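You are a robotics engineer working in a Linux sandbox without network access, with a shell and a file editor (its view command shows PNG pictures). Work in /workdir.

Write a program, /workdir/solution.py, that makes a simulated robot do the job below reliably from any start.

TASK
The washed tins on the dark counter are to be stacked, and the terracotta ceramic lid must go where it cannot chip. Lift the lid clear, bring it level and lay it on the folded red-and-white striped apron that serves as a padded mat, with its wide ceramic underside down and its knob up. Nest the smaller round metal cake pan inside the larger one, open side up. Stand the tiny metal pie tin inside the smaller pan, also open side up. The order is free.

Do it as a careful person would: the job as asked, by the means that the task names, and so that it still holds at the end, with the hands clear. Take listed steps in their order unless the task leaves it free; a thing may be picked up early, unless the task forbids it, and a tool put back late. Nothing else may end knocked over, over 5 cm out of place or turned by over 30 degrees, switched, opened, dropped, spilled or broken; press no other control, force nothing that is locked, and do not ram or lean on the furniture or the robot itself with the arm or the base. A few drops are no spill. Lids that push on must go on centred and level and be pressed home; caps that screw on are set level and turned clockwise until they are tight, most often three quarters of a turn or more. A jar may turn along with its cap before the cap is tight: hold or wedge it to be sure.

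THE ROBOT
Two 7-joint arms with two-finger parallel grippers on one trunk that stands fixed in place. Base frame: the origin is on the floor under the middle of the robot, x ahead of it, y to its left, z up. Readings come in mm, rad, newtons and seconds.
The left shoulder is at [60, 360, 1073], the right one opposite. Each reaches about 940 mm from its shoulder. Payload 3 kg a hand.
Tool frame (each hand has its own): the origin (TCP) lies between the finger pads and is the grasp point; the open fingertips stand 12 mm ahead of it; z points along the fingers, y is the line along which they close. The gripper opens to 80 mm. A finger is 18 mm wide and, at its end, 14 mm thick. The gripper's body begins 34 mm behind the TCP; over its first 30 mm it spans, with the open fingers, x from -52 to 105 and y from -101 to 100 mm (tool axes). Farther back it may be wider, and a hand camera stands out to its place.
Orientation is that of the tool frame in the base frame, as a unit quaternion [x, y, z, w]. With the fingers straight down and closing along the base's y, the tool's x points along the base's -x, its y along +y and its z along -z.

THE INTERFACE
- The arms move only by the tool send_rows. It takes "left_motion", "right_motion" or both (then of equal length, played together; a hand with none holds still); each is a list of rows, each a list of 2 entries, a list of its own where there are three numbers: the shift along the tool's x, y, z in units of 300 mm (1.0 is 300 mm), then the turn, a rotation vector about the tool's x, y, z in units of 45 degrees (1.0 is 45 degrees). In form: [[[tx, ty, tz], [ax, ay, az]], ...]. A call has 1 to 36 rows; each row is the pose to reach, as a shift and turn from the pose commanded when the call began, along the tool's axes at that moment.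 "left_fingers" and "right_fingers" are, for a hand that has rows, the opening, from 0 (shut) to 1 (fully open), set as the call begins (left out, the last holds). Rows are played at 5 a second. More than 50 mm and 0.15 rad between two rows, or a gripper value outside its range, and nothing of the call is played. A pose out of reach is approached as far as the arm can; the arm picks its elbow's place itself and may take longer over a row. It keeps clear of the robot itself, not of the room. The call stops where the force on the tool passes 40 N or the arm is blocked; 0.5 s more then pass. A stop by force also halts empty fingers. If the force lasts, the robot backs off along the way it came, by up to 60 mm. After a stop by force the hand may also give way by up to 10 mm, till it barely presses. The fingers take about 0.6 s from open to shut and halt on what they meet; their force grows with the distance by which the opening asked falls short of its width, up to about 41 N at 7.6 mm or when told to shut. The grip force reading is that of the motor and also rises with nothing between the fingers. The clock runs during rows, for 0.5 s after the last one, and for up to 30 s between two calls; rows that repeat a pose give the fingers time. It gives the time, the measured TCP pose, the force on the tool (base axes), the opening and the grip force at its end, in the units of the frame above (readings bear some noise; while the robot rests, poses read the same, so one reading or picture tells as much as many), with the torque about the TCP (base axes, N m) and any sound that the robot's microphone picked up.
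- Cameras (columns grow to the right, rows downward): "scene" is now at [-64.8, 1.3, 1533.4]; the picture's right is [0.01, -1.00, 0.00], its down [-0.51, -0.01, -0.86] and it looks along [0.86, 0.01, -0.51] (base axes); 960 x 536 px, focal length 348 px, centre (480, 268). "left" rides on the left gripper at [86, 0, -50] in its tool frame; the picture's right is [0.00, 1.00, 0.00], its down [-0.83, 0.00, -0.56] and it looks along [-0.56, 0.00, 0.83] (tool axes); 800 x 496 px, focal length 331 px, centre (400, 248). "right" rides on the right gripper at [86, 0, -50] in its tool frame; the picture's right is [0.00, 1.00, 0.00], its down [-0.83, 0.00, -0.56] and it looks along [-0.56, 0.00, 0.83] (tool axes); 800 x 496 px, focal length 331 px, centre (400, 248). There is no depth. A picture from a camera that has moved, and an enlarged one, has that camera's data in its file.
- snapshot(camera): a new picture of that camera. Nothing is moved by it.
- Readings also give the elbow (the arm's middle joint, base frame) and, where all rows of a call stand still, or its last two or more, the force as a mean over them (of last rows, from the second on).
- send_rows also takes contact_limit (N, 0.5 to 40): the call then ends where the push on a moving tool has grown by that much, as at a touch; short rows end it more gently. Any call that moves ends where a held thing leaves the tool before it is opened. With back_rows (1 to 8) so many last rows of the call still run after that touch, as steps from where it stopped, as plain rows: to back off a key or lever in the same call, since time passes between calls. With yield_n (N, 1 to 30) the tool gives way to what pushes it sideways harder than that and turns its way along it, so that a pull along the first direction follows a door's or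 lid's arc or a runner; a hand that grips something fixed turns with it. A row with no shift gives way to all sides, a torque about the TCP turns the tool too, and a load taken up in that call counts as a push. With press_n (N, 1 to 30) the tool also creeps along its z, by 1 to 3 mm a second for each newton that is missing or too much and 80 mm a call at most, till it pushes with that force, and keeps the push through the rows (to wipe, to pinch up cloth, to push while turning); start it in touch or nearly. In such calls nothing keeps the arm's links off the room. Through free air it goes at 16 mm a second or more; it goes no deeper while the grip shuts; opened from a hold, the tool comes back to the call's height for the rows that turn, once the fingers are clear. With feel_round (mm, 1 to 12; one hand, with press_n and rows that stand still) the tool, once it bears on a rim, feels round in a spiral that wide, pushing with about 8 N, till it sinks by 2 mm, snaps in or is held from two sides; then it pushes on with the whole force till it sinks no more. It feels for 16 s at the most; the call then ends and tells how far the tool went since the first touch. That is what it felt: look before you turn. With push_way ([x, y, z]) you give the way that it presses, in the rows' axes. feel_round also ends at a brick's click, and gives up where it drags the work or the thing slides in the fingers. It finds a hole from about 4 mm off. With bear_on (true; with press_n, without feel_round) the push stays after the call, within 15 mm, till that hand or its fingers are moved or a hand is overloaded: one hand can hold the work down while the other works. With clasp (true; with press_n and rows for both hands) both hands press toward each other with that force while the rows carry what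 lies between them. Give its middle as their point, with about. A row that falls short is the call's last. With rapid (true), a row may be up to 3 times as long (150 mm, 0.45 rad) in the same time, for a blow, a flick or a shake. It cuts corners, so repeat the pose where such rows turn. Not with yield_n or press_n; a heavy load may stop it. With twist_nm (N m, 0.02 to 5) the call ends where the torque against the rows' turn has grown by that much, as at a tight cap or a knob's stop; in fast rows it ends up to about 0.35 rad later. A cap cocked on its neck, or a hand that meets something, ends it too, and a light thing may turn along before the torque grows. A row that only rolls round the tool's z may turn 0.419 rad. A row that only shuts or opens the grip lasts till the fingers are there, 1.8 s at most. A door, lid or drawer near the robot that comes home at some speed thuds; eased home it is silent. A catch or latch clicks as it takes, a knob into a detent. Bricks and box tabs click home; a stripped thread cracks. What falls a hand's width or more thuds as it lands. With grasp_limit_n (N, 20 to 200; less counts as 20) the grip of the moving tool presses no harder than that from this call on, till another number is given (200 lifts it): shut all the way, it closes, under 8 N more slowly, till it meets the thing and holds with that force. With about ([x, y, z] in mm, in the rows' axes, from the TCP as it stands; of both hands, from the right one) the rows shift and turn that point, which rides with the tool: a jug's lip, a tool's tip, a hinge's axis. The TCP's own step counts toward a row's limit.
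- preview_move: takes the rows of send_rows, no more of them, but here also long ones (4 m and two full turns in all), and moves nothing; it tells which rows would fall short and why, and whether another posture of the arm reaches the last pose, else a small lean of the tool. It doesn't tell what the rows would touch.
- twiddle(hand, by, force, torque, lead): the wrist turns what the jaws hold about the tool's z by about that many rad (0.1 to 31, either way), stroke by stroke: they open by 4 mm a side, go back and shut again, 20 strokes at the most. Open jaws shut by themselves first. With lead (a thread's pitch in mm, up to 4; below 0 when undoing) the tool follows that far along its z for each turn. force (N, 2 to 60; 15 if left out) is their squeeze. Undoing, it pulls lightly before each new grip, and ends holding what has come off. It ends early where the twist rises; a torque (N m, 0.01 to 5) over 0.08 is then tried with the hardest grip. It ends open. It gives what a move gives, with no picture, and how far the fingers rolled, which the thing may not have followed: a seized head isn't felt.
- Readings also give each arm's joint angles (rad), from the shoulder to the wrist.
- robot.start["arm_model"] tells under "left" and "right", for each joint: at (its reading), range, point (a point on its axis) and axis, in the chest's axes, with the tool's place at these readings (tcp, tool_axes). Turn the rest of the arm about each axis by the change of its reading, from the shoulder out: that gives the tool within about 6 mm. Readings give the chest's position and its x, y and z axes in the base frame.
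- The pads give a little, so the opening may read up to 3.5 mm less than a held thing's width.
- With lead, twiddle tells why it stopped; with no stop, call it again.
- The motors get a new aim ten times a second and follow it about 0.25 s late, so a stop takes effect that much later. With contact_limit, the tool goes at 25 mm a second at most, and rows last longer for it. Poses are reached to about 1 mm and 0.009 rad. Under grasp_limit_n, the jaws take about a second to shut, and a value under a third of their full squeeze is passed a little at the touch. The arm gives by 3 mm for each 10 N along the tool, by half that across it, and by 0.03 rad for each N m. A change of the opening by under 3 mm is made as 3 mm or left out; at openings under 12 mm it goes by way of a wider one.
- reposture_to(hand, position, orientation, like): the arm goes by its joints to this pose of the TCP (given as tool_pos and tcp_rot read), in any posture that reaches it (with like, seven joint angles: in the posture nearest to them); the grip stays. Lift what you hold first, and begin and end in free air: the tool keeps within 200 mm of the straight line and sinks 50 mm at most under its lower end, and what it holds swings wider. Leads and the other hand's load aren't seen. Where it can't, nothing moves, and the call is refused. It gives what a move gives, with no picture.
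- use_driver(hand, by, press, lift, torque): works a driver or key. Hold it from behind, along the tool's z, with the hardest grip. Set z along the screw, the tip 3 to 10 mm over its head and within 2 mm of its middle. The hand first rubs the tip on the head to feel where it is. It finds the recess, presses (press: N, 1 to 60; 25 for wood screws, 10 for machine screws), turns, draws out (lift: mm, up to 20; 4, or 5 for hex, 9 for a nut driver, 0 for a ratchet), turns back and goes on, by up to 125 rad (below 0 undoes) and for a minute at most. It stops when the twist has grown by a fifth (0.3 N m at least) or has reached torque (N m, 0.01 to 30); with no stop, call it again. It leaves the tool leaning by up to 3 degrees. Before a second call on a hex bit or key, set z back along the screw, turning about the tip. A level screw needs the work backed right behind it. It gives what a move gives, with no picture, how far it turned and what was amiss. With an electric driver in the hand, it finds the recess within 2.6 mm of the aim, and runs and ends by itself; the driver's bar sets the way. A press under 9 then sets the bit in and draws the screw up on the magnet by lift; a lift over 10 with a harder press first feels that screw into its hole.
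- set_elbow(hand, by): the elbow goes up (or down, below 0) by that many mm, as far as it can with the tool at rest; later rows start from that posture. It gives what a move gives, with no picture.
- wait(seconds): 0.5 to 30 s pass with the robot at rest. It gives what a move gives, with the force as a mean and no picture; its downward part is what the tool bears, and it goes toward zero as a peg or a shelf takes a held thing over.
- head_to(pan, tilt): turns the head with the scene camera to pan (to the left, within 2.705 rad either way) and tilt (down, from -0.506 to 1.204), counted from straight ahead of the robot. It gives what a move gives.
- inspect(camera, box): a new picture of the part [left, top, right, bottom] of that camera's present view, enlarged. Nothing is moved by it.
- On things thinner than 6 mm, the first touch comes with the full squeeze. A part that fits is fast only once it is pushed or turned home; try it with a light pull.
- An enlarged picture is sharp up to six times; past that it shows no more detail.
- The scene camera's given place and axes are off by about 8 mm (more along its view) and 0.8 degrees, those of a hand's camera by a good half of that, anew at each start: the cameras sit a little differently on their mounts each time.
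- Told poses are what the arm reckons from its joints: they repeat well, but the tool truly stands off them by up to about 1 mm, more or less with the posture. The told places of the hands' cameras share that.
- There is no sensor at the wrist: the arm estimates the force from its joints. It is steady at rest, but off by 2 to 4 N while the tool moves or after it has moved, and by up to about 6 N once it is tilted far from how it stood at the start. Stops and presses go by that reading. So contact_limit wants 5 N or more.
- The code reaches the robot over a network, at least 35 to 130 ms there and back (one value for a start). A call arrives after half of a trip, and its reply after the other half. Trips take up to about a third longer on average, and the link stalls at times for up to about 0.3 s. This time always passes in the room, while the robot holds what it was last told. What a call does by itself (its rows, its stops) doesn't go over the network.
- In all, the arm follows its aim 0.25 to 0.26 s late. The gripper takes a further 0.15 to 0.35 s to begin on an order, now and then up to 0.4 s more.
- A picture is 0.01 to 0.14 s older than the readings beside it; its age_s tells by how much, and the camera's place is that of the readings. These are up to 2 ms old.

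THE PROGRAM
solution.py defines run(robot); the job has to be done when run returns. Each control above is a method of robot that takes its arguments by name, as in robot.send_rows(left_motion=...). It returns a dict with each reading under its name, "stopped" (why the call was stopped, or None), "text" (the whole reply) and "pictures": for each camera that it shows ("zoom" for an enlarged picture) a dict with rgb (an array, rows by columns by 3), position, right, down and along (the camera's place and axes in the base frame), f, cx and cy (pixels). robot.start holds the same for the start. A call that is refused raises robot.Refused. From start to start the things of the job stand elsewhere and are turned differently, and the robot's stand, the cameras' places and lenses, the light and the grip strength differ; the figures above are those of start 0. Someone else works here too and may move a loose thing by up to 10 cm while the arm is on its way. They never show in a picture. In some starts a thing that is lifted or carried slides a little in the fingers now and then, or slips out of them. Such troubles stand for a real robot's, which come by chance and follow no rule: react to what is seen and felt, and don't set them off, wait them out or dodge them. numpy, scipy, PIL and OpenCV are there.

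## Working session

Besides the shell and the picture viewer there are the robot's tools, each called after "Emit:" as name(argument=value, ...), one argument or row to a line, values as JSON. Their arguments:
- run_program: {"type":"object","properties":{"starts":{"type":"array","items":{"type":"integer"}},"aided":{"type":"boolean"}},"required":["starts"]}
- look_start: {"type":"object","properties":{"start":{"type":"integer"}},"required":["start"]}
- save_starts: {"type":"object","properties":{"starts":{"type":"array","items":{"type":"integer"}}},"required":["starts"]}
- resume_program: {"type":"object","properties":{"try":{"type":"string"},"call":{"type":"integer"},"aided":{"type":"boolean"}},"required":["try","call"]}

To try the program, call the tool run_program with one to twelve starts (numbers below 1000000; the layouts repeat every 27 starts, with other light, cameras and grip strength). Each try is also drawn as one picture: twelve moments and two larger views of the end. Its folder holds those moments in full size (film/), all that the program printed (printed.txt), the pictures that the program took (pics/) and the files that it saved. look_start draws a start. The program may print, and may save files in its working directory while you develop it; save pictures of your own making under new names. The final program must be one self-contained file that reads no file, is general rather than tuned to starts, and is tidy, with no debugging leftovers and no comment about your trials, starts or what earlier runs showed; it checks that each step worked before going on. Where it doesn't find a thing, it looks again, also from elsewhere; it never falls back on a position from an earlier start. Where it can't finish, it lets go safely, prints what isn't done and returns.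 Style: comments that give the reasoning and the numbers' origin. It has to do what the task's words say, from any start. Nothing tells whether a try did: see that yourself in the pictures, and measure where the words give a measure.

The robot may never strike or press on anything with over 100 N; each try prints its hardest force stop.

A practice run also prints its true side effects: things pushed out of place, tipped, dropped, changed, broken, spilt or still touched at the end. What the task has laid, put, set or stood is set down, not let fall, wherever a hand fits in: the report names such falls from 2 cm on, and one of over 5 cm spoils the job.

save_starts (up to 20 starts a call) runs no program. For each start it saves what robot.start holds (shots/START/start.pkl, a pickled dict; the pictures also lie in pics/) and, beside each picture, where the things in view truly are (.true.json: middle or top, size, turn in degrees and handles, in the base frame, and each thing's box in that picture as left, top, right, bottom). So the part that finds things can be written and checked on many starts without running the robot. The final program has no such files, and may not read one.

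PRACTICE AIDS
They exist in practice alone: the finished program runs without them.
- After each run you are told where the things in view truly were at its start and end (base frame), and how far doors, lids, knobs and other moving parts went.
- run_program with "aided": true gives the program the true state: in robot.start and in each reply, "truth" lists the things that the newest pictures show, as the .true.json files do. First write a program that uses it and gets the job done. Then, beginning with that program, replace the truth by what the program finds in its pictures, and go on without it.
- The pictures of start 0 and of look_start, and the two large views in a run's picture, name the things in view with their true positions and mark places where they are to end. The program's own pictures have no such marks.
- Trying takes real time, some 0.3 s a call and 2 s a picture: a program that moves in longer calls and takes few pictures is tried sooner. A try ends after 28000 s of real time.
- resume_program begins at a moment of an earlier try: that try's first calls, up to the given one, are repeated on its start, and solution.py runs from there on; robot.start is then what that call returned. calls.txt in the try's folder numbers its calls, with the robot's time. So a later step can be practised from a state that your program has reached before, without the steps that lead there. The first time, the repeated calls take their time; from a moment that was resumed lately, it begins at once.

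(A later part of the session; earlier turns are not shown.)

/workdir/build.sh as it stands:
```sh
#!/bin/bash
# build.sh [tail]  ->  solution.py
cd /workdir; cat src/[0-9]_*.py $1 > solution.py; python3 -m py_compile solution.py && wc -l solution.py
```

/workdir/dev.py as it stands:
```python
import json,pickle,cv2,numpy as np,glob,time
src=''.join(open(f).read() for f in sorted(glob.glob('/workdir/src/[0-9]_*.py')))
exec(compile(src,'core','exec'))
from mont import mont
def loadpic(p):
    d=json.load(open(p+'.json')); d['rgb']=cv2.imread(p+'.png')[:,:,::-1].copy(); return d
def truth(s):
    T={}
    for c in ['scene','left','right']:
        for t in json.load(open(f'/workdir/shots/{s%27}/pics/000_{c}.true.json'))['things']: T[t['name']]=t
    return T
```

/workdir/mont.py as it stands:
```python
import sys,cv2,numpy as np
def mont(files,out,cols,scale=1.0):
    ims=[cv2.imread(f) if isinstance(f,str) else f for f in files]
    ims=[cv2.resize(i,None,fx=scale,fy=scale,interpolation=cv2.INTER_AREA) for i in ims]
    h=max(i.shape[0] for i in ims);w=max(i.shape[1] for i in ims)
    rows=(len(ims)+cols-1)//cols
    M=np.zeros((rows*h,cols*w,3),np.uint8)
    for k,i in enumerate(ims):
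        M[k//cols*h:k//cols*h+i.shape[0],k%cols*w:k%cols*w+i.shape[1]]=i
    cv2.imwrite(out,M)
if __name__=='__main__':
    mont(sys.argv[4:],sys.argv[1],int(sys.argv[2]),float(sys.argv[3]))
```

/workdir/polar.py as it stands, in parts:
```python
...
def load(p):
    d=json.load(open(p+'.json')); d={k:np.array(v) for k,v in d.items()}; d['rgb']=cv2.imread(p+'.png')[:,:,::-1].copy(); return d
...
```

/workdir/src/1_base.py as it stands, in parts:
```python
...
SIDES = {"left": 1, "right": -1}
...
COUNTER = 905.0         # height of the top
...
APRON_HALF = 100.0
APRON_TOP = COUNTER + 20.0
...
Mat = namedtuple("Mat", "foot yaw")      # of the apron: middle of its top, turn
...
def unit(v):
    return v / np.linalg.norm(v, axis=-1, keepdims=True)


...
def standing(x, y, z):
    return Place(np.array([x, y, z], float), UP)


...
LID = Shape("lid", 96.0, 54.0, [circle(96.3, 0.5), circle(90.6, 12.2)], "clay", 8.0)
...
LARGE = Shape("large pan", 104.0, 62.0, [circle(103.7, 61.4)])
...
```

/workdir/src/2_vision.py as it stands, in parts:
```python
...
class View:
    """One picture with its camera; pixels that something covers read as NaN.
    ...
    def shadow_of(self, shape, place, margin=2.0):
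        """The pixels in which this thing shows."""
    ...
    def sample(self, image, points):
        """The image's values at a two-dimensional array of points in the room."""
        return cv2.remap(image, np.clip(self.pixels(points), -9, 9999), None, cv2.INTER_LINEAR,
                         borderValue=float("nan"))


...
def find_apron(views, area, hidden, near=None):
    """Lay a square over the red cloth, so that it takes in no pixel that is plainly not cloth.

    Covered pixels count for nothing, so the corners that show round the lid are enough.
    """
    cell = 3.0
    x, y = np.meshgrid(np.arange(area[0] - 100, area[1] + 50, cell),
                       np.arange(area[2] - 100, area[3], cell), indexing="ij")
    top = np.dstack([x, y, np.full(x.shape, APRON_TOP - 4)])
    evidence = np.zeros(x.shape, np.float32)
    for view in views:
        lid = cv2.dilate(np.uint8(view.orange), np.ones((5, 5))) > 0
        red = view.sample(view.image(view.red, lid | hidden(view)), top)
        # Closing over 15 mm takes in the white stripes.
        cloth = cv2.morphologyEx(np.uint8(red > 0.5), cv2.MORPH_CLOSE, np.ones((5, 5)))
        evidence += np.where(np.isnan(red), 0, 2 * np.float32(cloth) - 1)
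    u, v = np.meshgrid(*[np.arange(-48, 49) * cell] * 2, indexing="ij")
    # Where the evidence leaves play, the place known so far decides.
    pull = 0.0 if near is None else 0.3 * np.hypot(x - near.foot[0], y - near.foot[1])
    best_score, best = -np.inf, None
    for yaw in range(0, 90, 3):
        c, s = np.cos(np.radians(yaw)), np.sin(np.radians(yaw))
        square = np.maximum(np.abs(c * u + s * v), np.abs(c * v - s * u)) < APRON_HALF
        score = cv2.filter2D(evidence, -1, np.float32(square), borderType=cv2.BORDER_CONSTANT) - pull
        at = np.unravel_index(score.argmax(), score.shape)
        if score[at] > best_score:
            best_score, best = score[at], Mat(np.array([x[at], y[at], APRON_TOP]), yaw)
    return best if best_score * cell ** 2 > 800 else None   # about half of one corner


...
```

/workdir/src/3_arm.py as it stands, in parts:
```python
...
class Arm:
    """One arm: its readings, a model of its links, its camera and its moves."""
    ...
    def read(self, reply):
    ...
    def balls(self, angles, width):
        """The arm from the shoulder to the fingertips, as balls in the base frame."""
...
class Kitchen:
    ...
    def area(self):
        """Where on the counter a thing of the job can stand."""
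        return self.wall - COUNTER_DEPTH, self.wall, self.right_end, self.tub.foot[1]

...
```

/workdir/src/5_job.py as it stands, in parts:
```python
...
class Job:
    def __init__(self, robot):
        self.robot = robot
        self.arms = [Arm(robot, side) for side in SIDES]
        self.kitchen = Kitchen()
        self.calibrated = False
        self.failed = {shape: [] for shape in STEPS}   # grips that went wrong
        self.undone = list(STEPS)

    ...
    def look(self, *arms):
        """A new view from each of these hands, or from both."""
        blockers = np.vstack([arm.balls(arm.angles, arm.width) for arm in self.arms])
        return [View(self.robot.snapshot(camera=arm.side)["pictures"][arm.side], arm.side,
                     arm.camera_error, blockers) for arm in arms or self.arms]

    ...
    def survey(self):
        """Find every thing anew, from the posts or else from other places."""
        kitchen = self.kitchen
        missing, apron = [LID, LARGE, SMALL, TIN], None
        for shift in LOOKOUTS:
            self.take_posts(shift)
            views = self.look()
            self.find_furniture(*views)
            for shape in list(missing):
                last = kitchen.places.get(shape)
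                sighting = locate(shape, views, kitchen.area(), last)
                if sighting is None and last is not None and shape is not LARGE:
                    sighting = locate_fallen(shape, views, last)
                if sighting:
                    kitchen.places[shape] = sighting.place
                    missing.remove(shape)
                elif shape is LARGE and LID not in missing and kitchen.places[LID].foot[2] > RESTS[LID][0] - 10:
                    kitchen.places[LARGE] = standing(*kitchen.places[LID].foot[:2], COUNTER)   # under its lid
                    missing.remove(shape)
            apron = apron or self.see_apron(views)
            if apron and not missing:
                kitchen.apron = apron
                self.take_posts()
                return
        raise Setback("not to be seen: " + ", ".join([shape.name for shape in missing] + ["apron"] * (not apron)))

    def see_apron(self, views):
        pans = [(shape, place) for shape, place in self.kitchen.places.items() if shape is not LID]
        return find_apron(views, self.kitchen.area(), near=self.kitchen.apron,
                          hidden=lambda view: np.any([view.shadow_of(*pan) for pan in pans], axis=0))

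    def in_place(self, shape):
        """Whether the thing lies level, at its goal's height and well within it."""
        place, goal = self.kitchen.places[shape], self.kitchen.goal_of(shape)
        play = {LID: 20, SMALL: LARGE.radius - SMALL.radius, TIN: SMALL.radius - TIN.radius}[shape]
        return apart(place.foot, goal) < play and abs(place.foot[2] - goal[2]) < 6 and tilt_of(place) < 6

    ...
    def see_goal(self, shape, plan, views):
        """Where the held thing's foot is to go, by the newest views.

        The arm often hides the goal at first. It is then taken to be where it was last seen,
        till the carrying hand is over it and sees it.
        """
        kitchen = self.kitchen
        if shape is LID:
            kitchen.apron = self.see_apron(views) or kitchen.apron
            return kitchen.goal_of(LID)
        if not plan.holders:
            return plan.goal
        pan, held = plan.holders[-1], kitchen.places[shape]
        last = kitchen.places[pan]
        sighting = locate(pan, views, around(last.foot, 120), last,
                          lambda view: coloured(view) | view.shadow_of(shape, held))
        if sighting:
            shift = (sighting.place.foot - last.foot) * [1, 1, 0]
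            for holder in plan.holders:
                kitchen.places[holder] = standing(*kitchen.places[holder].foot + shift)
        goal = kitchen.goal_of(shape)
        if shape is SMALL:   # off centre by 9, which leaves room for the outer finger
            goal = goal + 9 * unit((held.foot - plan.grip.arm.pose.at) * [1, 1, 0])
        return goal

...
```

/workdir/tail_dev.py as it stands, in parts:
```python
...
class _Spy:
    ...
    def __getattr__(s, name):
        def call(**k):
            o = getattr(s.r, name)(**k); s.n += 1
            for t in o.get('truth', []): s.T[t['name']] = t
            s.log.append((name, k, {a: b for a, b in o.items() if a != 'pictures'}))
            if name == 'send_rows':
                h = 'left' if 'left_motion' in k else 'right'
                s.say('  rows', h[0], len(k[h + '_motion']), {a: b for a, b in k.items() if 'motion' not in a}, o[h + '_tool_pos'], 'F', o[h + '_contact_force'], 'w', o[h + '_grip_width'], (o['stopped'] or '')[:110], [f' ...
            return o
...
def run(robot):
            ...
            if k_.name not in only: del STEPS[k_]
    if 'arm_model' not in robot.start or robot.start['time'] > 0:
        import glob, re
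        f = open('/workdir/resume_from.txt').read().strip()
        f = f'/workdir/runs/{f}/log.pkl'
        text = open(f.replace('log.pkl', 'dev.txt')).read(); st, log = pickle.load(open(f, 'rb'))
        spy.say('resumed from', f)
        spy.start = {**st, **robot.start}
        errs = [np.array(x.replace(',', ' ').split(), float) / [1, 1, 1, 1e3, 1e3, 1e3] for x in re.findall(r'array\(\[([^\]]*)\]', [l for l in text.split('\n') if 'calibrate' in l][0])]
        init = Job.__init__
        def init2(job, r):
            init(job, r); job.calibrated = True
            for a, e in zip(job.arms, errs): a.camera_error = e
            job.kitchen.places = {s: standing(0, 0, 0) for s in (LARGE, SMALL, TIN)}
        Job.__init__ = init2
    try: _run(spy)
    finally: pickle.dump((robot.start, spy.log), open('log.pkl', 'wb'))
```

Emit:
run_program(
  starts=[10,12,16,23],
  aided=true,
)

```text
start 10: the program ran to its end; ended at 201 s after 138 calls; force stops 0; side effects: none; picture: runs/023_start10/film.png
truly, at the start (base frame, mm): filter lid middle [643.0, -153.0, 993.0], turned 0.0 degrees; folded apron middle [682.0, -432.0, 915.0], turned 107.0 degrees; small cake pan middle [599.0, 123.0, 931.0], turned -10.0 degrees; empty pie tin middle [795.0, 183.0, 917.0], turned 34.0 degrees; dirty pan top [599.0, 123.0, 909.0], turned -10.0 degrees; cocoa tub lid middle [680.0, 332.0, 1086.0], turned 0.0 degrees; round cake pan middle [640.0, -153.0, 936.0], turned 0.0 degrees; cocoa tub middle [680.0, 332.0, 996.0], turned 0.0 degrees; yellow macaron drawer middle [899.0, -294.0, 1273.0], slid to 0.0 (shut 0.0, open 115.0); green macaron drawer middle [899.0, -166.0, 1273.0], slid to 0.0 (shut 0.0, open 115.0); purple butterfly drawer middle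 [899.0, -294.0, 1358.0], slid to 0.0 (shut 0.0, open 115.0); pink macaron drawer middle [899.0, -38.0, 1273.0], slid to 0.0 (shut 0.0, open 115.0); orange butterfly drawer middle [899.0, -422.0, 1358.0], slid to 0.0 (shut 0.0, open 115.0); green leaf drawer middle [899.0, -38.0, 1358.0], slid to 0.0 (shut 0.0, open 115.0); oats tub lid middle [705.0, 527.0, 1076.0], turned 0.0 degrees; lid middle [900.0, 412.0, 1260.0], turned -70.0 degrees
truly, at the end (base frame, mm): filter lid middle [679.0, -425.0, 952.0], turned -15.0 degrees; folded apron middle [682.0, -432.0, 915.0], turned 107.0 degrees; small cake pan middle [640.0, -150.0, 935.0], turned -13.0 degrees; round pan top [635.0, -149.0, 909.0], turned 0.0 degrees; empty pie tin middle [641.0, -150.0, 925.0], turned 20.0 degrees; dirty pan top [640.0, -150.0, 913.0], turned -13.0 degrees; cocoa tub lid middle [680.0, 332.0, 1086.0], turned 0.0 degrees; brown macaron drawer middle [899.0, -422.0, 1273.0], slid to 0.0 (shut 0.0, open 115.0); orange butterfly drawer middle [899.0, -422.0, 1358.0], slid to 0.0 (shut 0.0, open 115.0); yellow macaron drawer middle [899.0, -294.0, 1273.0], slid to 0.0 (shut 0.0, open 115.0); purple butterfly drawer middle [899.0, -294.0, 1358.0], slid to 0.0 (shut 0.0, open 115.0); white heart drawer middle [899.0, -422.0, 1443.0], slid to 0.0 (shut 0.0, open 115.0); cocoa tub middle [680.0, 332.0, 996.0], turned 0.0 degrees; red heart drawer middle [899.0, -294.0, 1443.0], slid to 0.0 (shut 0.0, open 115.0); pink macaron drawer middle [899.0, -38.0, 1273.0], slid to 0.0 (shut 0.0, open 115.0); green leaf drawer middle [899.0, -38.0, 1358.0], slid to 0.0 (shut 0.0, open 115.0)
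truly, parts that move: yellow macaron drawer slides from 0 (shut) to 115 (open) mm: 0 at the start, 0 to 0 on the way, 0 at the end; green macaron drawer slides from 0 (shut) to 115 (open) mm: 0 at the start, 0 to 0 on the way, 0 at the end; purple butterfly drawer slides from 0 (shut) to 115 (open) mm: 0 at the start, 0 to 0 on the way, 0 at the end; pink macaron drawer slides from 0 (shut) to 115 (open) mm: 0 at the start, 0 to 0 on the way, 0 at the end; orange butterfly drawer slides from 0 (shut) to 115 (open) mm: 0 at the start, 0 to 0 on the way, 0 at the end; green leaf drawer slides from 0 (shut) to 115 (open) mm: 0 at the start, 0 to 0 on the way, 0 at the end; gold star drawer slides from 0 (shut) to 115 (open) mm: 0 at the start, 0 to 0 on the way, 0 at the end; white heart drawer slides from 0 (shut) to 115 (open) mm: 0 at the start, 0 to 0 on the way, 0 at the end
Done: the lid lies on the apron, and the pans and the tin are nested.

start 12: the program ran to its end; ended at 233 s after 164 calls; force stops 0; side effects: none; picture: runs/023_start12/film.png
truly, at the start (base frame, mm): filter lid middle [609.0, -170.0, 993.0], turned 0.0 degrees; folded apron middle [657.0, -473.0, 915.0], turned 85.0 degrees; small cake pan middle [601.0, 108.0, 931.0], turned 20.0 degrees; empty pie tin middle [834.0, 192.0, 917.0], turned -53.0 degrees; dirty pan top [601.0, 108.0, 909.0], turned 20.0 degrees; cocoa tub lid middle [646.0, 315.0, 1086.0], turned 0.0 degrees; cocoa tub middle [646.0, 315.0, 996.0], turned 0.0 degrees; cinnamon jar middle [866.0, 395.0, 1180.0], turned -70.0 degrees; guava paste tub lid middle [876.0, 380.0, 1091.0], turned 0.0 degrees; pink macaron drawer middle [899.0, -88.0, 1273.0], slid to 0.0 (shut 0.0, open 115.0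); oats tub lid middle [671.0, 510.0, 1076.0], turned 0.0 degrees; guava paste tub middle [876.0, 380.0, 999.0], turned 0.0 degrees; round cake pan middle [606.0, -170.0, 936.0], turned 0.0 degrees; green leaf drawer middle [899.0, -88.0, 1358.0], slid to 0.0 (shut 0.0, open 115.0); oats tub middle [671.0, 510.0, 991.0], turned 0.0 degrees; yellow macaron drawer middle [899.0, -344.0, 1273.0], slid to 0.0 (shut 0.0, open 115.0)
truly, at the end (base frame, mm): filter lid middle [656.0, -469.0, 952.0], turned -19.0 degrees; folded apron middle [657.0, -473.0, 915.0], turned 85.0 degrees; small cake pan middle [608.0, -172.0, 935.0], turned 21.0 degrees; round pan top [603.0, -168.0, 909.0], turned -1.0 degrees; empty pie tin middle [611.0, -174.0, 925.0], turned -61.0 degrees; dirty pan top [608.0, -172.0, 913.0], turned 21.0 degrees; cocoa tub lid middle [646.0, 315.0, 1086.0], turned 0.0 degrees; yellow macaron drawer middle [899.0, -344.0, 1273.0], slid to 0.0 (shut 0.0, open 115.0); brown macaron drawer middle [899.0, -472.0, 1273.0], slid to 0.0 (shut 0.0, open 115.0); purple butterfly drawer middle [899.0, -344.0, 1358.0], slid to 0.0 (shut 0.0, open 115.0); orange butterfly drawer middle [899.0, -472.0, 1358.0], slid to 0.0 (shut 0.0, open 115.0); cocoa tub middle [646.0, 315.0, 996.0], turned 0.0 degrees; red heart drawer middle [899.0, -344.0, 1443.0], slid to 0.0 (shut 0.0, open 115.0); white heart drawer middle [899.0, -472.0, 1443.0], slid to 0.0 (shut 0.0, open 115.0); green macaron drawer middle [899.0, -216.0, 1273.0], slid to 0.0 (shut 0.0, open 115.0); brown leaf drawer middle [899.0, -216.0, 1358.0], slid to 0.0 (shut 0.0, open 115.0)
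truly, parts that move: pink macaron drawer slides from 0 (shut) to 115 (open) mm: 0 at the start, 0 to 0 on the way, 0 at the end; green leaf drawer slides from 0 (shut) to 115 (open) mm: 0 at the start, 0 to 0 on the way, 0 at the end; yellow macaron drawer slides from 0 (shut) to 115 (open) mm: 0 at the start, 0 to 0 on the way, 0 at the end; purple butterfly drawer slides from 0 (shut) to 115 (open) mm: 0 at the start, 0 to 0 on the way, 0 at the end; green macaron drawer slides from 0 (shut) to 115 (open) mm: 0 at the start, 0 to 0 on the way, 0 at the end; brown macaron drawer slides from 0 (shut) to 115 (open) mm: 0 at the start, 0 to 0 on the way, 0 at the end; red heart drawer slides from 0 (shut) to 115 (open) mm: 0 at the start, 0 to 0 on the way, 0 at the end; brown leaf drawer slides from 0 (shut) to 115 (open) mm: 0 at the start, 0 to 0 on the way, 0 at the end
Done: the lid lies on the apron, and the pans and the tin are nested.

start 16: the program ran to its end; ended at 246 s after 175 calls; force stops 0; side effects: none; picture: runs/023_start16/film.png
truly, at the start (base frame, mm): filter lid middle [643.0, -169.0, 993.0], turned 0.0 degrees; folded apron middle [597.0, -434.0, 915.0], turned 6.0 degrees; small cake pan middle [611.0, 75.0, 931.0], turned -156.0 degrees; empty pie tin middle [835.0, -166.0, 917.0], turned 32.0 degrees; dirty pan top [611.0, 75.0, 909.0], turned -156.0 degrees; cocoa tub lid middle [680.0, 316.0, 1086.0], turned 0.0 degrees; cocoa tub middle [680.0, 316.0, 996.0], turned 0.0 degrees; pink macaron drawer middle [899.0, -38.0, 1273.0], slid to 0.0 (shut 0.0, open 115.0); round cake pan middle [640.0, -169.0, 936.0], turned 0.0 degrees; green leaf drawer middle [899.0, -38.0, 1358.0], slid to 0.0 (shut 0.0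, open 115.0); brown macaron drawer middle [899.0, -422.0, 1273.0], slid to 0.0 (shut 0.0, open 115.0); yellow macaron drawer middle [899.0, -294.0, 1273.0], slid to 0.0 (shut 0.0, open 115.0); orange butterfly drawer middle [899.0, -422.0, 1358.0], slid to 0.0 (shut 0.0, open 115.0); green macaron drawer middle [899.0, -166.0, 1273.0], slid to 0.0 (shut 0.0, open 115.0); gold star drawer middle [899.0, -38.0, 1443.0], slid to 0.0 (shut 0.0, open 115.0); purple butterfly drawer middle [899.0, -294.0, 1358.0], slid to 0.0 (shut 0.0, open 115.0)
truly, at the end (base frame, mm): filter lid middle [596.0, -420.0, 952.0], turned -13.0 degrees; folded apron middle [597.0, -434.0, 915.0], turned 6.0 degrees; small cake pan middle [645.0, -171.0, 935.0], turned -156.0 degrees; round pan top [638.0, -167.0, 909.0], turned -1.0 degrees; empty pie tin middle [646.0, -172.0, 925.0], turned 34.0 degrees; dirty pan top [645.0, -171.0, 913.0], turned -156.0 degrees; cocoa tub lid middle [680.0, 316.0, 1086.0], turned 0.0 degrees; brown macaron drawer middle [899.0, -422.0, 1273.0], slid to 0.0 (shut 0.0, open 115.0); orange butterfly drawer middle [899.0, -422.0, 1358.0], slid to 0.0 (shut 0.0, open 115.0); yellow macaron drawer middle [899.0, -294.0, 1273.0], slid to 0.0 (shut 0.0, open 115.0); purple butterfly drawer middle [899.0, -294.0, 1358.0], slid to 0.0 (shut 0.0, open 115.0); white heart drawer middle [899.0, -422.0, 1443.0], slid to 0.0 (shut 0.0, open 115.0); cocoa tub middle [680.0, 316.0, 996.0], turned 0.0 degrees; red heart drawer middle [899.0, -294.0, 1443.0], slid to 0.0 (shut 0.0, open 115.0); pink macaron drawer middle [899.0, -38.0, 1273.0], slid to 0.0 (shut 0.0, open 115.0); green leaf drawer middle [899.0, -38.0, 1358.0], slid to 0.0 (shut 0.0, open 115.0)
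truly, parts that move: pink macaron drawer slides from 0 (shut) to 115 (open) mm: 0 at the start, 0 to 0 on the way, 0 at the end; green leaf drawer slides from 0 (shut) to 115 (open) mm: 0 at the start, 0 to 0 on the way, 0 at the end; brown macaron drawer slides from 0 (shut) to 115 (open) mm: 0 at the start, 0 to 0 on the way, 0 at the end; yellow macaron drawer slides from 0 (shut) to 115 (open) mm: 0 at the start, 0 to 0 on the way, 0 at the end; orange butterfly drawer slides from 0 (shut) to 115 (open) mm: 0 at the start, 0 to 0 on the way, 0 at the end; green macaron drawer slides from 0 (shut) to 115 (open) mm: 0 at the start, 0 to 0 on the way, 0 at the end; gold star drawer slides from 0 (shut) to 115 (open) mm: 0 at the start, 0 to 0 on the way, 0 at the end; purple butterfly drawer slides from 0 (shut) to 115 (open) mm: 0 at the start, 0 to 0 on the way, 0 at the end
Setback: the small pan is no longer where it was
Done: the lid lies on the apron, and the pans and the tin are nested.

start 23: the program ran to its end; ended at 227 s after 169 calls; force stops 0; side effects: none; picture: runs/023_start23/film.png
truly, at the start (base frame, mm): filter lid middle [643.0, -183.0, 993.0], turned 0.0 degrees; folded apron middle [704.0, -469.0, 915.0], turned 33.0 degrees; small cake pan middle [624.0, 61.0, 931.0], turned 71.0 degrees; empty pie tin middle [844.0, -67.0, 917.0], turned -112.0 degrees; dirty pan top [624.0, 61.0, 909.0], turned 71.0 degrees; cocoa tub lid middle [680.0, 302.0, 1086.0], turned 0.0 degrees; cocoa tub middle [680.0, 302.0, 996.0], turned 0.0 degrees; round cake pan middle [640.0, -183.0, 936.0], turned 0.0 degrees; yellow macaron drawer middle [899.0, -344.0, 1273.0], slid to 0.0 (shut 0.0, open 115.0); purple butterfly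 drawer middle [899.0, -344.0, 1358.0], slid to 0.0 (shut 0.0, open 115.0); green macaron drawer middle [899.0, -216.0, 1273.0], slid to 0.0 (shut 0.0, open 115.0); brown leaf drawer middle [899.0, -216.0, 1358.0], slid to 0.0 (shut 0.0, open 115.0); oats tub lid middle [705.0, 497.0, 1076.0], turned 0.0 degrees; red heart drawer middle [899.0, -344.0, 1443.0], slid to 0.0 (shut 0.0, open 115.0); pink macaron drawer middle [899.0, -88.0, 1273.0], slid to 0.0 (shut 0.0, open 115.0); cinnamon jar middle [900.0, 382.0, 1180.0], turned -70.0 degrees
truly, at the end (base frame, mm): filter lid middle [697.0, -459.0, 952.0], turned -13.0 degrees; folded apron middle [704.0, -469.0, 915.0], turned 33.0 degrees; small cake pan middle [644.0, -183.0, 935.0], turned 57.0 degrees; round pan top [638.0, -179.0, 909.0], turned -1.0 degrees; empty pie tin middle [644.0, -183.0, 925.0], turned -125.0 degrees; dirty pan top [644.0, -183.0, 913.0], turned 57.0 degrees; cocoa tub lid middle [680.0, 302.0, 1086.0], turned 0.0 degrees; yellow macaron drawer middle [899.0, -344.0, 1273.0], slid to 0.0 (shut 0.0, open 115.0); brown macaron drawer middle [899.0, -472.0, 1273.0], slid to 0.0 (shut 0.0, open 115.0); purple butterfly drawer middle [899.0, -344.0, 1358.0], slid to 0.0 (shut 0.0, open 115.0); orange butterfly drawer middle [899.0, -472.0, 1358.0], slid to 0.0 (shut 0.0, open 115.0); cocoa tub middle [680.0, 302.0, 996.0], turned 0.0 degrees; red heart drawer middle [899.0, -344.0, 1443.0], slid to 0.0 (shut 0.0, open 115.0); white heart drawer middle [899.0, -472.0, 1443.0], slid to 0.0 (shut 0.0, open 115.0); green macaron drawer middle [899.0, -216.0, 1273.0], slid to 0.0 (shut 0.0, open 115.0); brown leaf drawer middle [899.0, -216.0, 1358.0], slid to 0.0 (shut 0.0, open 115.0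)
truly, parts that move: yellow macaron drawer slides from 0 (shut) to 115 (open) mm: 0 at the start, 0 to 0 on the way, 0 at the end; purple butterfly drawer slides from 0 (shut) to 115 (open) mm: 0 at the start, 0 to 0 on the way, 0 at the end; green macaron drawer slides from 0 (shut) to 115 (open) mm: 0 at the start, 0 to 0 on the way, 0 at the end; brown leaf drawer slides from 0 (shut) to 115 (open) mm: 0 at the start, 0 to 0 on the way, 0 at the end; red heart drawer slides from 0 (shut) to 115 (open) mm: 0 at the start, 0 to 0 on the way, 0 at the end; pink macaron drawer slides from 0 (shut) to 115 (open) mm: 0 at the start, 0 to 0 on the way, 0 at the end; white heart drawer slides from 0 (shut) to 115 (open) mm: 0 at the start, 0 to 0 on the way, 0 at the end; blue star drawer slides from 0 (shut) to 115 (open) mm: 0 at the start, 0 to 0 on the way, 0 at the end
Setback: the small pan is no longer where it was
Done: the lid lies on the apron, and the pans and the tin are nested.
```

```bash
cd /workdir && python3 - <<'E'
from dev import *
for n in (0,16,23): print({k:v for k,v in truth(n)['folded apron'].items()})
E
grep -n "small pan \[\|fingers\|lower\|stopped" runs/023_start10/dev.txt | sed -n '/plan small/,$p' | head -3; sed -n '/plan small pan/,/plan pie tin/p' runs/023_start10/dev.txt | grep -v "   fit" | tail -24 | cut -c1-150; ls runs/023_start16/pics | grep png | sed -n 1,36p | tr '\n' ' '
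```

```text
{'name': 'folded apron', 'centre': [608.0, -409.0, 915.0], 'size': [196.0, 206.0, 20.0], 'yaw': 75.0, 'tilt': 0, 'foot_top_z': [904.0, 926.0], 'box': [240, 209, 423, 365]}
{'name': 'folded apron', 'centre': [597.0, -434.0, 915.0], 'size': [196.0, 206.0, 20.0], 'yaw': 6.0, 'tilt': 0, 'foot_top_z': [904.0, 926.0], 'box': [228, 80, 461, 277]}
{'name': 'folded apron', 'centre': [704.0, -469.0, 915.0], 'size': [196.0, 206.0, 20.0], 'yaw': 33.0, 'tilt': 0, 'foot_top_z': [904.0, 926.0], 'box': [201, 137, 428, 326]}
[78]   rows l 4 {} [570.8, -61.9, 1022.2] F [1.3, 0.5, -2.1] w 2.9  []
[80] see_held 0s small pan [637.5 -94.3 987.7] tilt 2.4 err [-0.5  0.1 -1.3] true tilt 2
[80] see_goal 0s [ 647.7 -155.9  907.8]
[81]   rows l 5 {} [582.3, -120.6, 1019.9] F [1.1, 1.8, -2.1] w 2.9  []
[83] see_held 0s small pan [ 647.2 -156.   985.7] tilt 2.4 err [-0.8  0.4 -2.4] true tilt 2
[83] see_goal 0s [ 647.1 -155.8  907.8]
[84]   rows l 2 {} [582.2, -120.6, 1019.9] F [1.2, 1.6, -1.9] w 2.9  []
[85]   rows l 15 {'contact_limit': 6} [582.3, -120.7, 954.4] F [0.7, 0.6, -0.9] w 2.9  []
[86]   rows l 10 {'contact_limit': 6} [583.0, -120.7, 947.9] F [0.8, 0.2, -1.5] w 2.9 stopped in row 6 (left hand): the force on the tool changed by a
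[87]   rows l 8 {'contact_limit': 6} [582.1, -121.1, 945.6] F [0.7, 0.8, -0.5] w 2.9 stopped in row 4 (left hand): the force on the tool changed by as
[89] see_held 0s small pan [ 646.9 -154.   909.3] tilt 1.6 err [-0.8  1.7 -3.7] true tilt 2
[89] lower 20s True
[90]   rows l 6 {'left_fingers': 0.15625, 'grasp_limit_n': 200} [582.3, -121.3, 946.6] F [2.8, 0.4, 3.3] w 12.5  []
[91]   rows l 7 {'contact_limit': 6} [577.8, -118.2, 975.5] F [-0.5, 0.9, -1.3] w 12.9  []
[92]   rows l 4 {} [571.8, -114.1, 1020.2] F [1.5, 1.1, -2.6] w 12.7  []
[92] move 96s small pan
[93]   rows l 14 {} [570.1, 178.1, 1295.2] F [0.4, -0.5, 0.7] w 12.7  []
[94]   rows l 6 {'left_fingers': 1.0} [570.1, 177.9, 1295.4] F [0.7, -0.5, 1.2] w 80.0  []
[96] survey 11s wall 1015.0 end -530.0 tub [680.3 333.7 901.7] apron Mat(foot=array([ 682., -426.,  925.]), yaw=18)
     lid [ 678.8 -425.8  924.7] tilt 0.1 err [-0.2 -0.9 -0.3] true tilt 0
     large pan [ 635.1 -149.5  903.8] tilt 0.4 err [-0.1 -0.4 -1.2] true tilt 0
     small pan [ 640.5 -150.1  907.8] tilt 0.7 err [ 0.3  0.  -1.2] true tilt 0
     pie tin [794.8 182.8 904.3] tilt 1.3 err [-0.5 -0.1 -1.2] true tilt 0
[96] plan pie tin ('lift', 'left', [0.0, 0.0, -1.0], array([ 640.5, -150.1,  911.8]), -14, 13)
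000_left.png 000_right.png 000_scene.png 007_left.png 008_right.png 011_left.png 013_left.png 016_left.png 022_right.png 024_right.png 027_right.png 031_left.png 032_right.png 035_right.png 037_right.png 042_left.png 043_right.png 045_left.png 046_right.png 049_left.png 050_right.png 052_left.png 053_right.png 055_left.png 056_right.png 062_left.png 063_right.png 070_left.png 071_right.png 075_left.png 080_left.png 081_right.png 087_left.png 089_left.png 094_left.png 095_right.png 
```

```bash
cd /workdir && cat > replay.py <<'E'
from dev import *
import re,os
class Fake:
    def __init__(s,st): s.start=st
def looks(run):
    """yields (call number, views, arms) for each pair of pictures left+right taken together"""
    st,log=pickle.load(open(f'runs/{run}/log.pkl','rb')); text=open(f'runs/{run}/dev.txt').read()
    line=[l for l in text.split('\n') if 'calibrate' in l][0]; n0=int(line[1:line.index(']')])
    errs=[np.array(x.replace(',',' ').split(),float)/[1,1,1,1e3,1e3,1e3] for x in re.findall(r'array\(\[([^\]]*)\]',line)]
    arms=[Arm(Fake(st),s) for s in SIDES]
    for a,e in zip(arms,errs): a.camera_error=e
    pics=[p[:-4] for p in sorted(glob.glob(f'runs/{run}/pics/*.png')) if '/000_' not in p]; k=0
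    for i,(name,kw,o) in enumerate(log):
        if name=='send_rows':
            for a in arms: a.read(o)
        elif name=='snapshot':
            k+=1
            if i>=n0 and kw['camera']=='right' and log[i-1][0]=='snapshot' and log[i-1][1]['camera']=='left':
                def make(k=k):
                    b=np.vstack([a.balls(a.angles,a.width) for a in arms])
                    return [View(loadpic(p),a.side,a.camera_error,b) for p,a in zip(pics[k-2:k],arms)]
                yield i+1,make,arms,text
E
cat > t15.py <<'E'
from replay import *
import sys
if len(sys.argv)>1: exec(open(sys.argv[1]).read())
runs=[r for r in sorted(os.listdir('runs')) if r[:3] in('018','023','008')]
E=[]
for r in runs:
    n=int(r.split('start')[1]); T=truth(n); c=np.array(T['folded apron']['centre']); o=[]
    pans=[(LARGE,standing(*T['round cake pan']['centre'][:2],905))]
    near=None
    for call,make,arms,text in looks(r):
        what=[l for l in text.split('\n') if l.startswith(f'[{call}] s')]
        if not what or len(o)>6: continue
        lid='see_held 0s lid' in what[0] or 'survey' in what[0]
        if not lid: break
        v=make(); m=find_apron(v,(500,1015,-580,300),lambda view: np.any([view.shadow_of(*p) for p in pans],axis=0),near)
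        near=m or near
        o.append(('S' if 'survey' in what[0] else 'h')+(f'{m.foot[0]-c[0]:3.0f},{m.foot[1]-c[1]:3.0f}' if m else ' none  '))
        if m: E.append(m.foot[:2]-c[:2])
    print(f'{r:12}',*o,flush=True)
E=np.array(E); print(E.mean(0).round(1),E.std(0).round(1),np.abs(E).max(0))
E
time python3 t15.py
```

```text
008_start12  S -2,  3 h  1,  3 h -2,  6 h  1,  6 S -2,  6
008_start13  S -1,  4 h -1,  7 h -1,  7 h -1,  7 S -1,  4
008_start19  S -6,  2 h -6,  8 h -6,  8 h -6,  2 S -6,  2
008_start20  S -1,  5 h -4,  2 h -4,  2 h -1,  2 S -1,  2
008_start24  S -3,  2 h -3,  8 h -3,  8 h -3,  5 S -3,  5 S -3,  5 S -3,  2
008_start4   S -3,  3 h -3,  6 h -3,  3 h -3,  3 S  0,  0
018_start1   S -2,  7 h -2,  7 h -2,  7 h -2,  4 S -2,  7
018_start10  S  0,  7 h  0,  4 h  0,  4 h  0,  7 S  0,  7
018_start11  S -4,  1 h -7,  4 h -4,  4 h -7,  1 S -4,  1
018_start14  S -3,  4 h -3, 10 h -3, 10 h  0,  4 S -3,  4 S -3,  4
018_start24  S -3,  5 h -3,  8 h -3,  8 h -3,  5 S -3,  5 S -3,  5
018_start25  S -3,  2 h -6,  5 h -3,  8 h -3,  5 S  0,  2
023_start10  S  0,  7 h  0,  4 h -3, 22 h  0, 10 h  0,  7 h  0,  4 h  0,  7
023_start12  S  1,  6 h  1,  3 h  1,  0 h  1,  9 h  1,  6 h -2,  3 h -2,  0
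023_start16  S  4,  3 h -5, 18 h  4,  3 h  7,  6 h  4, 12 h  1, 12 h -2,  3
023_start23  S  2,  5 h -4,  8 h -1, 11 h -1,  5 h -1,  5 h -7, 11 h -4,  2
[-1.9  5.4] [2.5 3.5] [ 7. 22.]
real	0m12.145s
user	0m12.101s
sys	0m0.184s
```

```bash
cd /workdir && cat > va.py <<'E'
import os
MODE=os.environ.get('M','a')
def find_apron(views, area, hidden, near=None):
    cell = 3.0
    x, y = np.meshgrid(np.arange(area[0] - 100, area[1] + 50, cell),
                       np.arange(area[2] - 100, area[3], cell), indexing="ij")
    evidence = np.zeros(x.shape, np.float32); allv=[]
    for view in views:
        lid = cv2.dilate(np.uint8(view.orange), np.ones((5, 5))) > 0
        image = view.image(view.red, lid | hidden(view))
        votes = []
        for height in (COUNTER + 3, APRON_TOP - 2):
            red = view.sample(image, np.dstack([x, y, np.full(x.shape, height)]))
            cloth = cv2.morphologyEx(np.uint8(red > 0.5), cv2.MORPH_CLOSE, np.ones((5, 5)))
            votes.append(np.where(np.isnan(red), 0, 2 * np.float32(cloth) - 1))
        evidence += np.min(votes,axis=0); allv+=votes
    if MODE=='b': evidence=np.where(np.min(allv,axis=0)<0,-1,np.max(allv,axis=0)).astype(np.float32)
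    u, v = np.meshgrid(*[np.arange(-50, 51) * cell] * 2, indexing="ij")
    pull = 0.0 if near is None else float(os.environ.get('P',0.3)) * np.hypot(x - near.foot[0], y - near.foot[1])
    best_score, best = -np.inf, None
    for yaw in range(0, 90, 3):
        c, s = np.cos(np.radians(yaw)), np.sin(np.radians(yaw))
        square = np.clip((APRON_HALF - np.maximum(np.abs(c * u + s * v), np.abs(c * v - s * u)))/12+0.5,0,1)
        score = cv2.filter2D(evidence, -1, np.float32(square), borderType=cv2.BORDER_CONSTANT) - pull
        at = np.unravel_index(score.argmax(), score.shape)
        if score[at] > best_score:
            best_score, best = score[at], Mat(np.array([x[at], y[at], APRON_TOP]), yaw)
    return best if best_score * cell ** 2 > 800 else None
E
M=a python3 t15.py va.py | tail -8; M=b python3 t15.py va.py | tail -5;  M=a P=3 python3 t15.py va.py | tail -5
```

```text
018_start14  S  0,  1 h -3, -2 h  0, -5 h none   S none   S none  
018_start24  S  0,  2 h  0,  2 h  0, -1 h none   S  0,  2 S  0,  2
018_start25  S  0,  2 h -3, -4 h -3, -1 h none   S none  
023_start10  S  0,  4 h  0, -8 h -3, 22 h  0, 13 h none   h  3, -8 h none  
023_start12  S -2, -3 h -2,-12 h  1,-12 h -2, 12 h none   h -2, -9 h none  
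023_start16  S  4,  3 h -5, -9 h  4,  3 h  7,  6 h  4,  6 h  1,  0 h none  
023_start23  S -1,  2 h -7, -1 h -7, 17 h -1, 11 h -4, -1 h -4, -1 h none  
[-1.  -0.7] [2.7 6.7] [10. 22.]
023_start10  S  0,  4 h  0, -8 h  6, -8 h  0, 13 h  3,  1 h  3, -8 h none  
023_start12  S -2,  0 h -2,-12 h  1, -9 h  1, 12 h  1,  0 h -2, -9 h -2, -9
023_start16  S  4,  3 h -5,  6 h  1,-18 h  7,  6 h  4,  6 h  1,  3 h none  
023_start23  S -1,  5 h -7, -1 h -1,  2 h  2, 11 h -4, -1 h -4, -1 h -1, -1
[-0.6 -0.7] [2.4 5.7] [ 7. 18.]
023_start10  S  0,  4 h  0, -8 h  6, -8 h  0, 13 h none   h  3, -8 h none  
023_start12  S -2, -3 h -2,-12 h  1,-12 h -2, 12 h none   h none   h none  
023_start16  S  4,  3 h -5, -3 h  1,  0 h  7,  6 h  7,  6 h  1,  0 h none  
023_start23  S -1,  2 h -7, -1 h -4, 11 h -1, 11 h -4, -1 h -4, -1 h none  
[-0.7 -0.9] [2.6 5.5] [ 7. 13.]
```

```bash
cd /workdir && cat > vb.py <<'E'
import os
def find_apron(views, area, hidden, near=None):
    cell = 3.0
    x, y = np.meshgrid(np.arange(area[0] - 100, area[1] + 50, cell),
                       np.arange(area[2] - 100, area[3], cell), indexing="ij")
    middle = np.dstack([x, y, np.full(x.shape, (COUNTER + APRON_TOP) / 2)])
    evidence = np.zeros(x.shape, np.float32)
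    for view in views:
        lid = cv2.dilate(np.uint8(view.orange), np.ones((5, 5))) > 0
        red = view.sample(view.image(view.red, lid | hidden(view)), middle)
        cloth = cv2.morphologyEx(np.uint8(red > 0.5), cv2.MORPH_CLOSE, np.ones((5, 5)))
        evidence += np.where(np.isnan(red), 0, 2 * np.float32(cloth) - 1)
    u, v = np.meshgrid(*[np.arange(-52, 53) * cell] * 2, indexing="ij")
    pull = 0.0 if near is None else float(os.environ.get('P',15)) * np.minimum(np.hypot(x - near.foot[0], y - near.foot[1]),20)
    best_score, best = -np.inf, None
    for yaw in range(0, 90, 3):
        c, s = np.cos(np.radians(yaw)), np.sin(np.radians(yaw))
        square = np.clip((APRON_HALF - np.maximum(np.abs(c * u + s * v), np.abs(c * v - s * u)))/float(os.environ.get('W',20))+0.5,0,1)
        score = cv2.filter2D(evidence, -1, np.float32(square), borderType=cv2.BORDER_CONSTANT) - pull
        at = np.unravel_index(score.argmax(), score.shape)
        if score[at] > best_score:
            best_score, best = score[at], Mat(np.array([x[at], y[at], APRON_TOP]), yaw)
    print(f'({best_score*9:.0f})',end='') if os.environ.get('V') else 0
    return best if best_score * cell ** 2 > 800 else None
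E
V=1 python3 t15.py vb.py | cut -c1-190; P=40 python3 t15.py vb.py | tail -5
```

```text
(70642)(20246)(20465)(3740)(5413)008_start12  S  1,  0 h  1,  0 h  1,  0 h  1,  0 S  1,  0
(71520)(17579)(16829)(4923)(6265)008_start13  S  2,  1 h  2,  1 h  2,  1 h  2,  1 S  2,  1
(72953)(37875)(20315)(5932)(7712)008_start19  S -3, -1 h -3, -1 h -3, -1 h -3, -1 S -3, -1
(68322)(17823)(16518)(4229)(4300)008_start20  S -1,  2 h -1,  2 h -1,  2 h -1,  2 S -1,  2
(71687)(48477)(17240)(5545)(7147)(6869)(6761)008_start24  S  0,  2 h  0,  2 h  0,  2 h  0,  2 S  0,  2 S  0,  2 S  0,  2
(70326)(22139)(19804)(3255)(4393)008_start4   S  0,  0 h  0,  0 h  0,  0 h  0,  0 S  0,  0
(69185)(18769)(16761)(3277)(5230)018_start1   S -2,  1 h -2,  1 h -2,  1 h -2,  1 S -2,  1
(68695)(21335)(16173)(2694)(4572)018_start10  S  0,  4 h  0,  4 h  0,  4 h  0,  4 S  0,  4
(69974)(29493)(14319)(3541)(5096)018_start11  S -1,  1 h -1,  1 h -1,  1 h -1,  1 S -1,  1
(71267)(26606)(19963)(2335)(5013)(4719)018_start14  S  0,  1 h  0,  1 h  0,  1 h  0,  1 S  0,  1 S  0,  1
(71550)(44140)(15826)(5979)(6626)(6726)018_start24  S  0, -1 h  0, -1 h  0, -1 h  0, -1 S  0, -1 S  0, -1
(67513)(25015)(17010)(3424)(3656)018_start25  S  0,  2 h  0,  2 h  0,  2 h  0,  2 S  0,  2
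(68234)(21796)(31041)(14657)(7469)(17338)(4118)023_start10  S  0,  4 h  0,  4 h  0,  4 h  0,  4 h  0,  4 h  0,  4 h  0,  4
(70634)(17093)(30828)(24975)(7744)(5067)(4073)023_start12  S  1,  0 h  1,  0 h  1,  0 h  1,  0 h  1,  0 h  1,  0 h  1,  0
(68812)(14281)(19379)(8715)(5728)(14052)(2484)023_start16  S  4,  0 h  4,  0 h  4,  0 h  4,  0 h  4,  0 h  4,  0 h  4,  0
(71109)(17813)(27583)(17244)(8491)(6124)(5308)023_start23  S  2,  2 h  2,  2 h  2,  2 h  2,  2 h  2,  2 h -1,  2 h -1,  2
[0.2 1.2] [1.6 1.5] [4. 4.]
023_start10  S  0,  4 h  0,  4 h  0,  4 h  0,  4 h  0,  4 h  0,  4 h  0,  4
023_start12  S  1,  0 h  1,  0 h  1,  0 h  1,  0 h  1,  0 h  1,  0 h  1,  0
023_start16  S  4,  0 h  4,  0 h  4,  0 h  4,  0 h  4,  0 h  4,  0 h  4,  0
023_start23  S  2,  2 h  2,  2 h  2,  2 h  2,  2 h  2,  2 h  2,  2 h  2,  2
[0.3 1.2] [1.6 1.5] [4. 4.]
```

```bash
cd /workdir && python3 - <<'E'
p='src/2_vision.py'; s=open(p).read()
s=s.replace('''    top = np.dstack([x, y, np.full(x.shape, APRON_TOP - 4)])
''','''    # At half its height, its near side adds as much to its outline as its far edge does.
    plane = np.dstack([x, y, np.full(x.shape, (COUNTER + APRON_TOP) / 2)])
''').replace('lid | hidden(view)), top)','lid | hidden(view)), plane)')
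s=s.replace('''    u, v = np.meshgrid(*[np.arange(-48, 49) * cell] * 2, indexing="ij")
    # Where the evidence leaves play, the place known so far decides.
    pull = 0.0 if near is None else 0.3 * np.hypot(x - near.foot[0], y - near.foot[1])
''','''    u, v = np.meshgrid(*[np.arange(-52, 53) * cell] * 2, indexing="ij")
    # The place known so far stands, unless another fits better by about one corner's area.
    pull = 0.0 if near is None else 15 * np.minimum(np.hypot(x - near.foot[0], y - near.foot[1]), 20)
''')
s=s.replace('''        square = np.maximum(np.abs(c * u + s * v), np.abs(c * v - s * u)) < APRON_HALF
        score = cv2.filter2D(evidence, -1, np.float32(square), borderType=cv2.BORDER_CONSTANT) - pull
''','''        depth = APRON_HALF - np.maximum(np.abs(c * u + s * v), np.abs(c * v - s * u))
        square = np.float32(np.clip(0.5 + depth / 20, 0, 1))   # its soft edge centres it
        score = cv2.filter2D(evidence, -1, square, borderType=cv2.BORDER_CONSTANT) - pull
''')
open(p,'w').write(s)
p='src/5_job.py'; s=open(p).read()
s=s.replace('''            apron = apron or self.see_apron(views)
''','''            apron = apron or self.see_apron(views)
            if apron is None and kitchen.apron and LID not in missing and self.in_place(LID):
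                apron = kitchen.apron   # under the lid
''')
s=s.replace("off centre by 9, which","off centre by 11 of the 16 that the pans allow, which").replace("goal + 9 * unit(","goal + 11 * unit(")
open(p,'w').write(s)
E
python3 t15.py | tail -1; grep -n "calibrate" -A1 runs/023_start12/dev.txt | cut -c1-100;  grep -n "calibrate" -B2 runs/023_start12/dev.txt | cut -c1-100; echo 023_start12 > resume_from.txt;  echo '{"lid": [[-10,215],[-10,150],[0,60]], "until": ["lid"]}' > sabotage.json; ./build.sh tail_dev.py
```

```text
[0.2 1.2] [1.6 1.5] [4. 4.]
15:[22] calibrate 94s [array([-4.8, -3.3,  5.4,  4.3,  3.6,  0.5]), array([ 0. ,  5. ,  3.7,  8.7, -
16-[24] survey 5s wall 1015.0 end -581.0 tub [646.9 317.5 902. ] apron Mat(foot=array([ 655., -468.,
13-[21]   rows r 23 {} [570.5, -330.4, 1231.6] F [0.6, 0.2, -0.3] w 79.9  []
14-[22]   rows r 11 {} [569.4, -406.8, 1295.7] F [1.3, -0.8, 1.4] w 79.9  []
15:[22] calibrate 94s [array([-4.8, -3.3,  5.4,  4.3,  3.6,  0.5]), array([ 0. ,  5. ,  3.7,  8.7, -
1433 solution.py
```

Emit:
resume_program(
  try="023_start12",
  call=22,
  aided=true,
)

```text
start 12: the program ran to its end; ended at 174 s after 84 calls; force stops 0; side effects: none; picture: runs/024_start12/film.png
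truly, at the start (base frame, mm): filter lid middle [609.0, -170.0, 993.0], turned 0.0 degrees; folded apron middle [657.0, -473.0, 915.0], turned 85.0 degrees; small cake pan middle [601.0, 108.0, 931.0], turned 20.0 degrees; empty pie tin middle [834.0, 192.0, 917.0], turned -53.0 degrees; dirty pan top [601.0, 108.0, 909.0], turned 20.0 degrees; cocoa tub lid middle [646.0, 315.0, 1086.0], turned 0.0 degrees; cocoa tub middle [646.0, 315.0, 996.0], turned 0.0 degrees; cinnamon jar middle [866.0, 395.0, 1180.0], turned -70.0 degrees; guava paste tub lid middle [876.0, 380.0, 1091.0], turned 0.0 degrees; pink macaron drawer middle [899.0, -88.0, 1273.0], slid to 0.0 (shut 0.0, open 115.0); oats tub lid middle [671.0, 510.0, 1076.0], turned 0.0 degrees; guava paste tub middle [876.0, 380.0, 999.0], turned 0.0 degrees; round cake pan middle [606.0, -170.0, 936.0], turned 0.0 degrees; green leaf drawer middle [899.0, -88.0, 1358.0], slid to 0.0 (shut 0.0, open 115.0); oats tub middle [671.0, 510.0, 991.0], turned 0.0 degrees; yellow macaron drawer middle [899.0, -344.0, 1273.0], slid to 0.0 (shut 0.0, open 115.0)
truly, at the end (base frame, mm): filter lid middle [657.0, -473.0, 952.0], turned 19.0 degrees; folded apron middle [657.0, -473.0, 915.0], turned 85.0 degrees; small cake pan middle [601.0, 108.0, 931.0], turned 20.0 degrees; round pan top [605.0, -169.0, 909.0], turned 0.0 degrees; empty pie tin middle [834.0, 192.0, 917.0], turned -53.0 degrees; dirty pan top [601.0, 108.0, 909.0], turned 20.0 degrees; cocoa tub lid middle [646.0, 315.0, 1086.0], turned 0.0 degrees; yellow macaron drawer middle [899.0, -344.0, 1273.0], slid to 0.0 (shut 0.0, open 115.0); brown macaron drawer middle [899.0, -472.0, 1273.0], slid to 0.0 (shut 0.0, open 115.0); purple butterfly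 drawer middle [899.0, -344.0, 1358.0], slid to 0.0 (shut 0.0, open 115.0); orange butterfly drawer middle [899.0, -472.0, 1358.0], slid to 0.0 (shut 0.0, open 115.0); cocoa tub middle [646.0, 315.0, 996.0], turned 0.0 degrees; red heart drawer middle [899.0, -344.0, 1443.0], slid to 0.0 (shut 0.0, open 115.0); white heart drawer middle [899.0, -472.0, 1443.0], slid to 0.0 (shut 0.0, open 115.0); green macaron drawer middle [899.0, -216.0, 1273.0], slid to 0.0 (shut 0.0, open 115.0); brown leaf drawer middle [899.0, -216.0, 1358.0], slid to 0.0 (shut 0.0, open 115.0)
truly, parts that move: pink macaron drawer slides from 0 (shut) to 115 (open) mm: 0 at the start, 0 to 0 on the way, 0 at the end; green leaf drawer slides from 0 (shut) to 115 (open) mm: 0 at the start, 0 to 0 on the way, 0 at the end; yellow macaron drawer slides from 0 (shut) to 115 (open) mm: 0 at the start, 0 to 0 on the way, 0 at the end; purple butterfly drawer slides from 0 (shut) to 115 (open) mm: 0 at the start, 0 to 0 on the way, 0 at the end; green macaron drawer slides from 0 (shut) to 115 (open) mm: 0 at the start, 0 to 0 on the way, 0 at the end; brown macaron drawer slides from 0 (shut) to 115 (open) mm: 0 at the start, 0 to 0 on the way, 0 at the end; red heart drawer slides from 0 (shut) to 115 (open) mm: 0 at the start, 0 to 0 on the way, 0 at the end; brown leaf drawer slides from 0 (shut) to 115 (open) mm: 0 at the start, 0 to 0 on the way, 0 at the end
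Setback: no clear way for the lid
Setback: the lid slipped out of the fingers
Setback: the lid slipped out of the fingers
Done: the lid lies on the apron, and the pans and the tin are nested.
```

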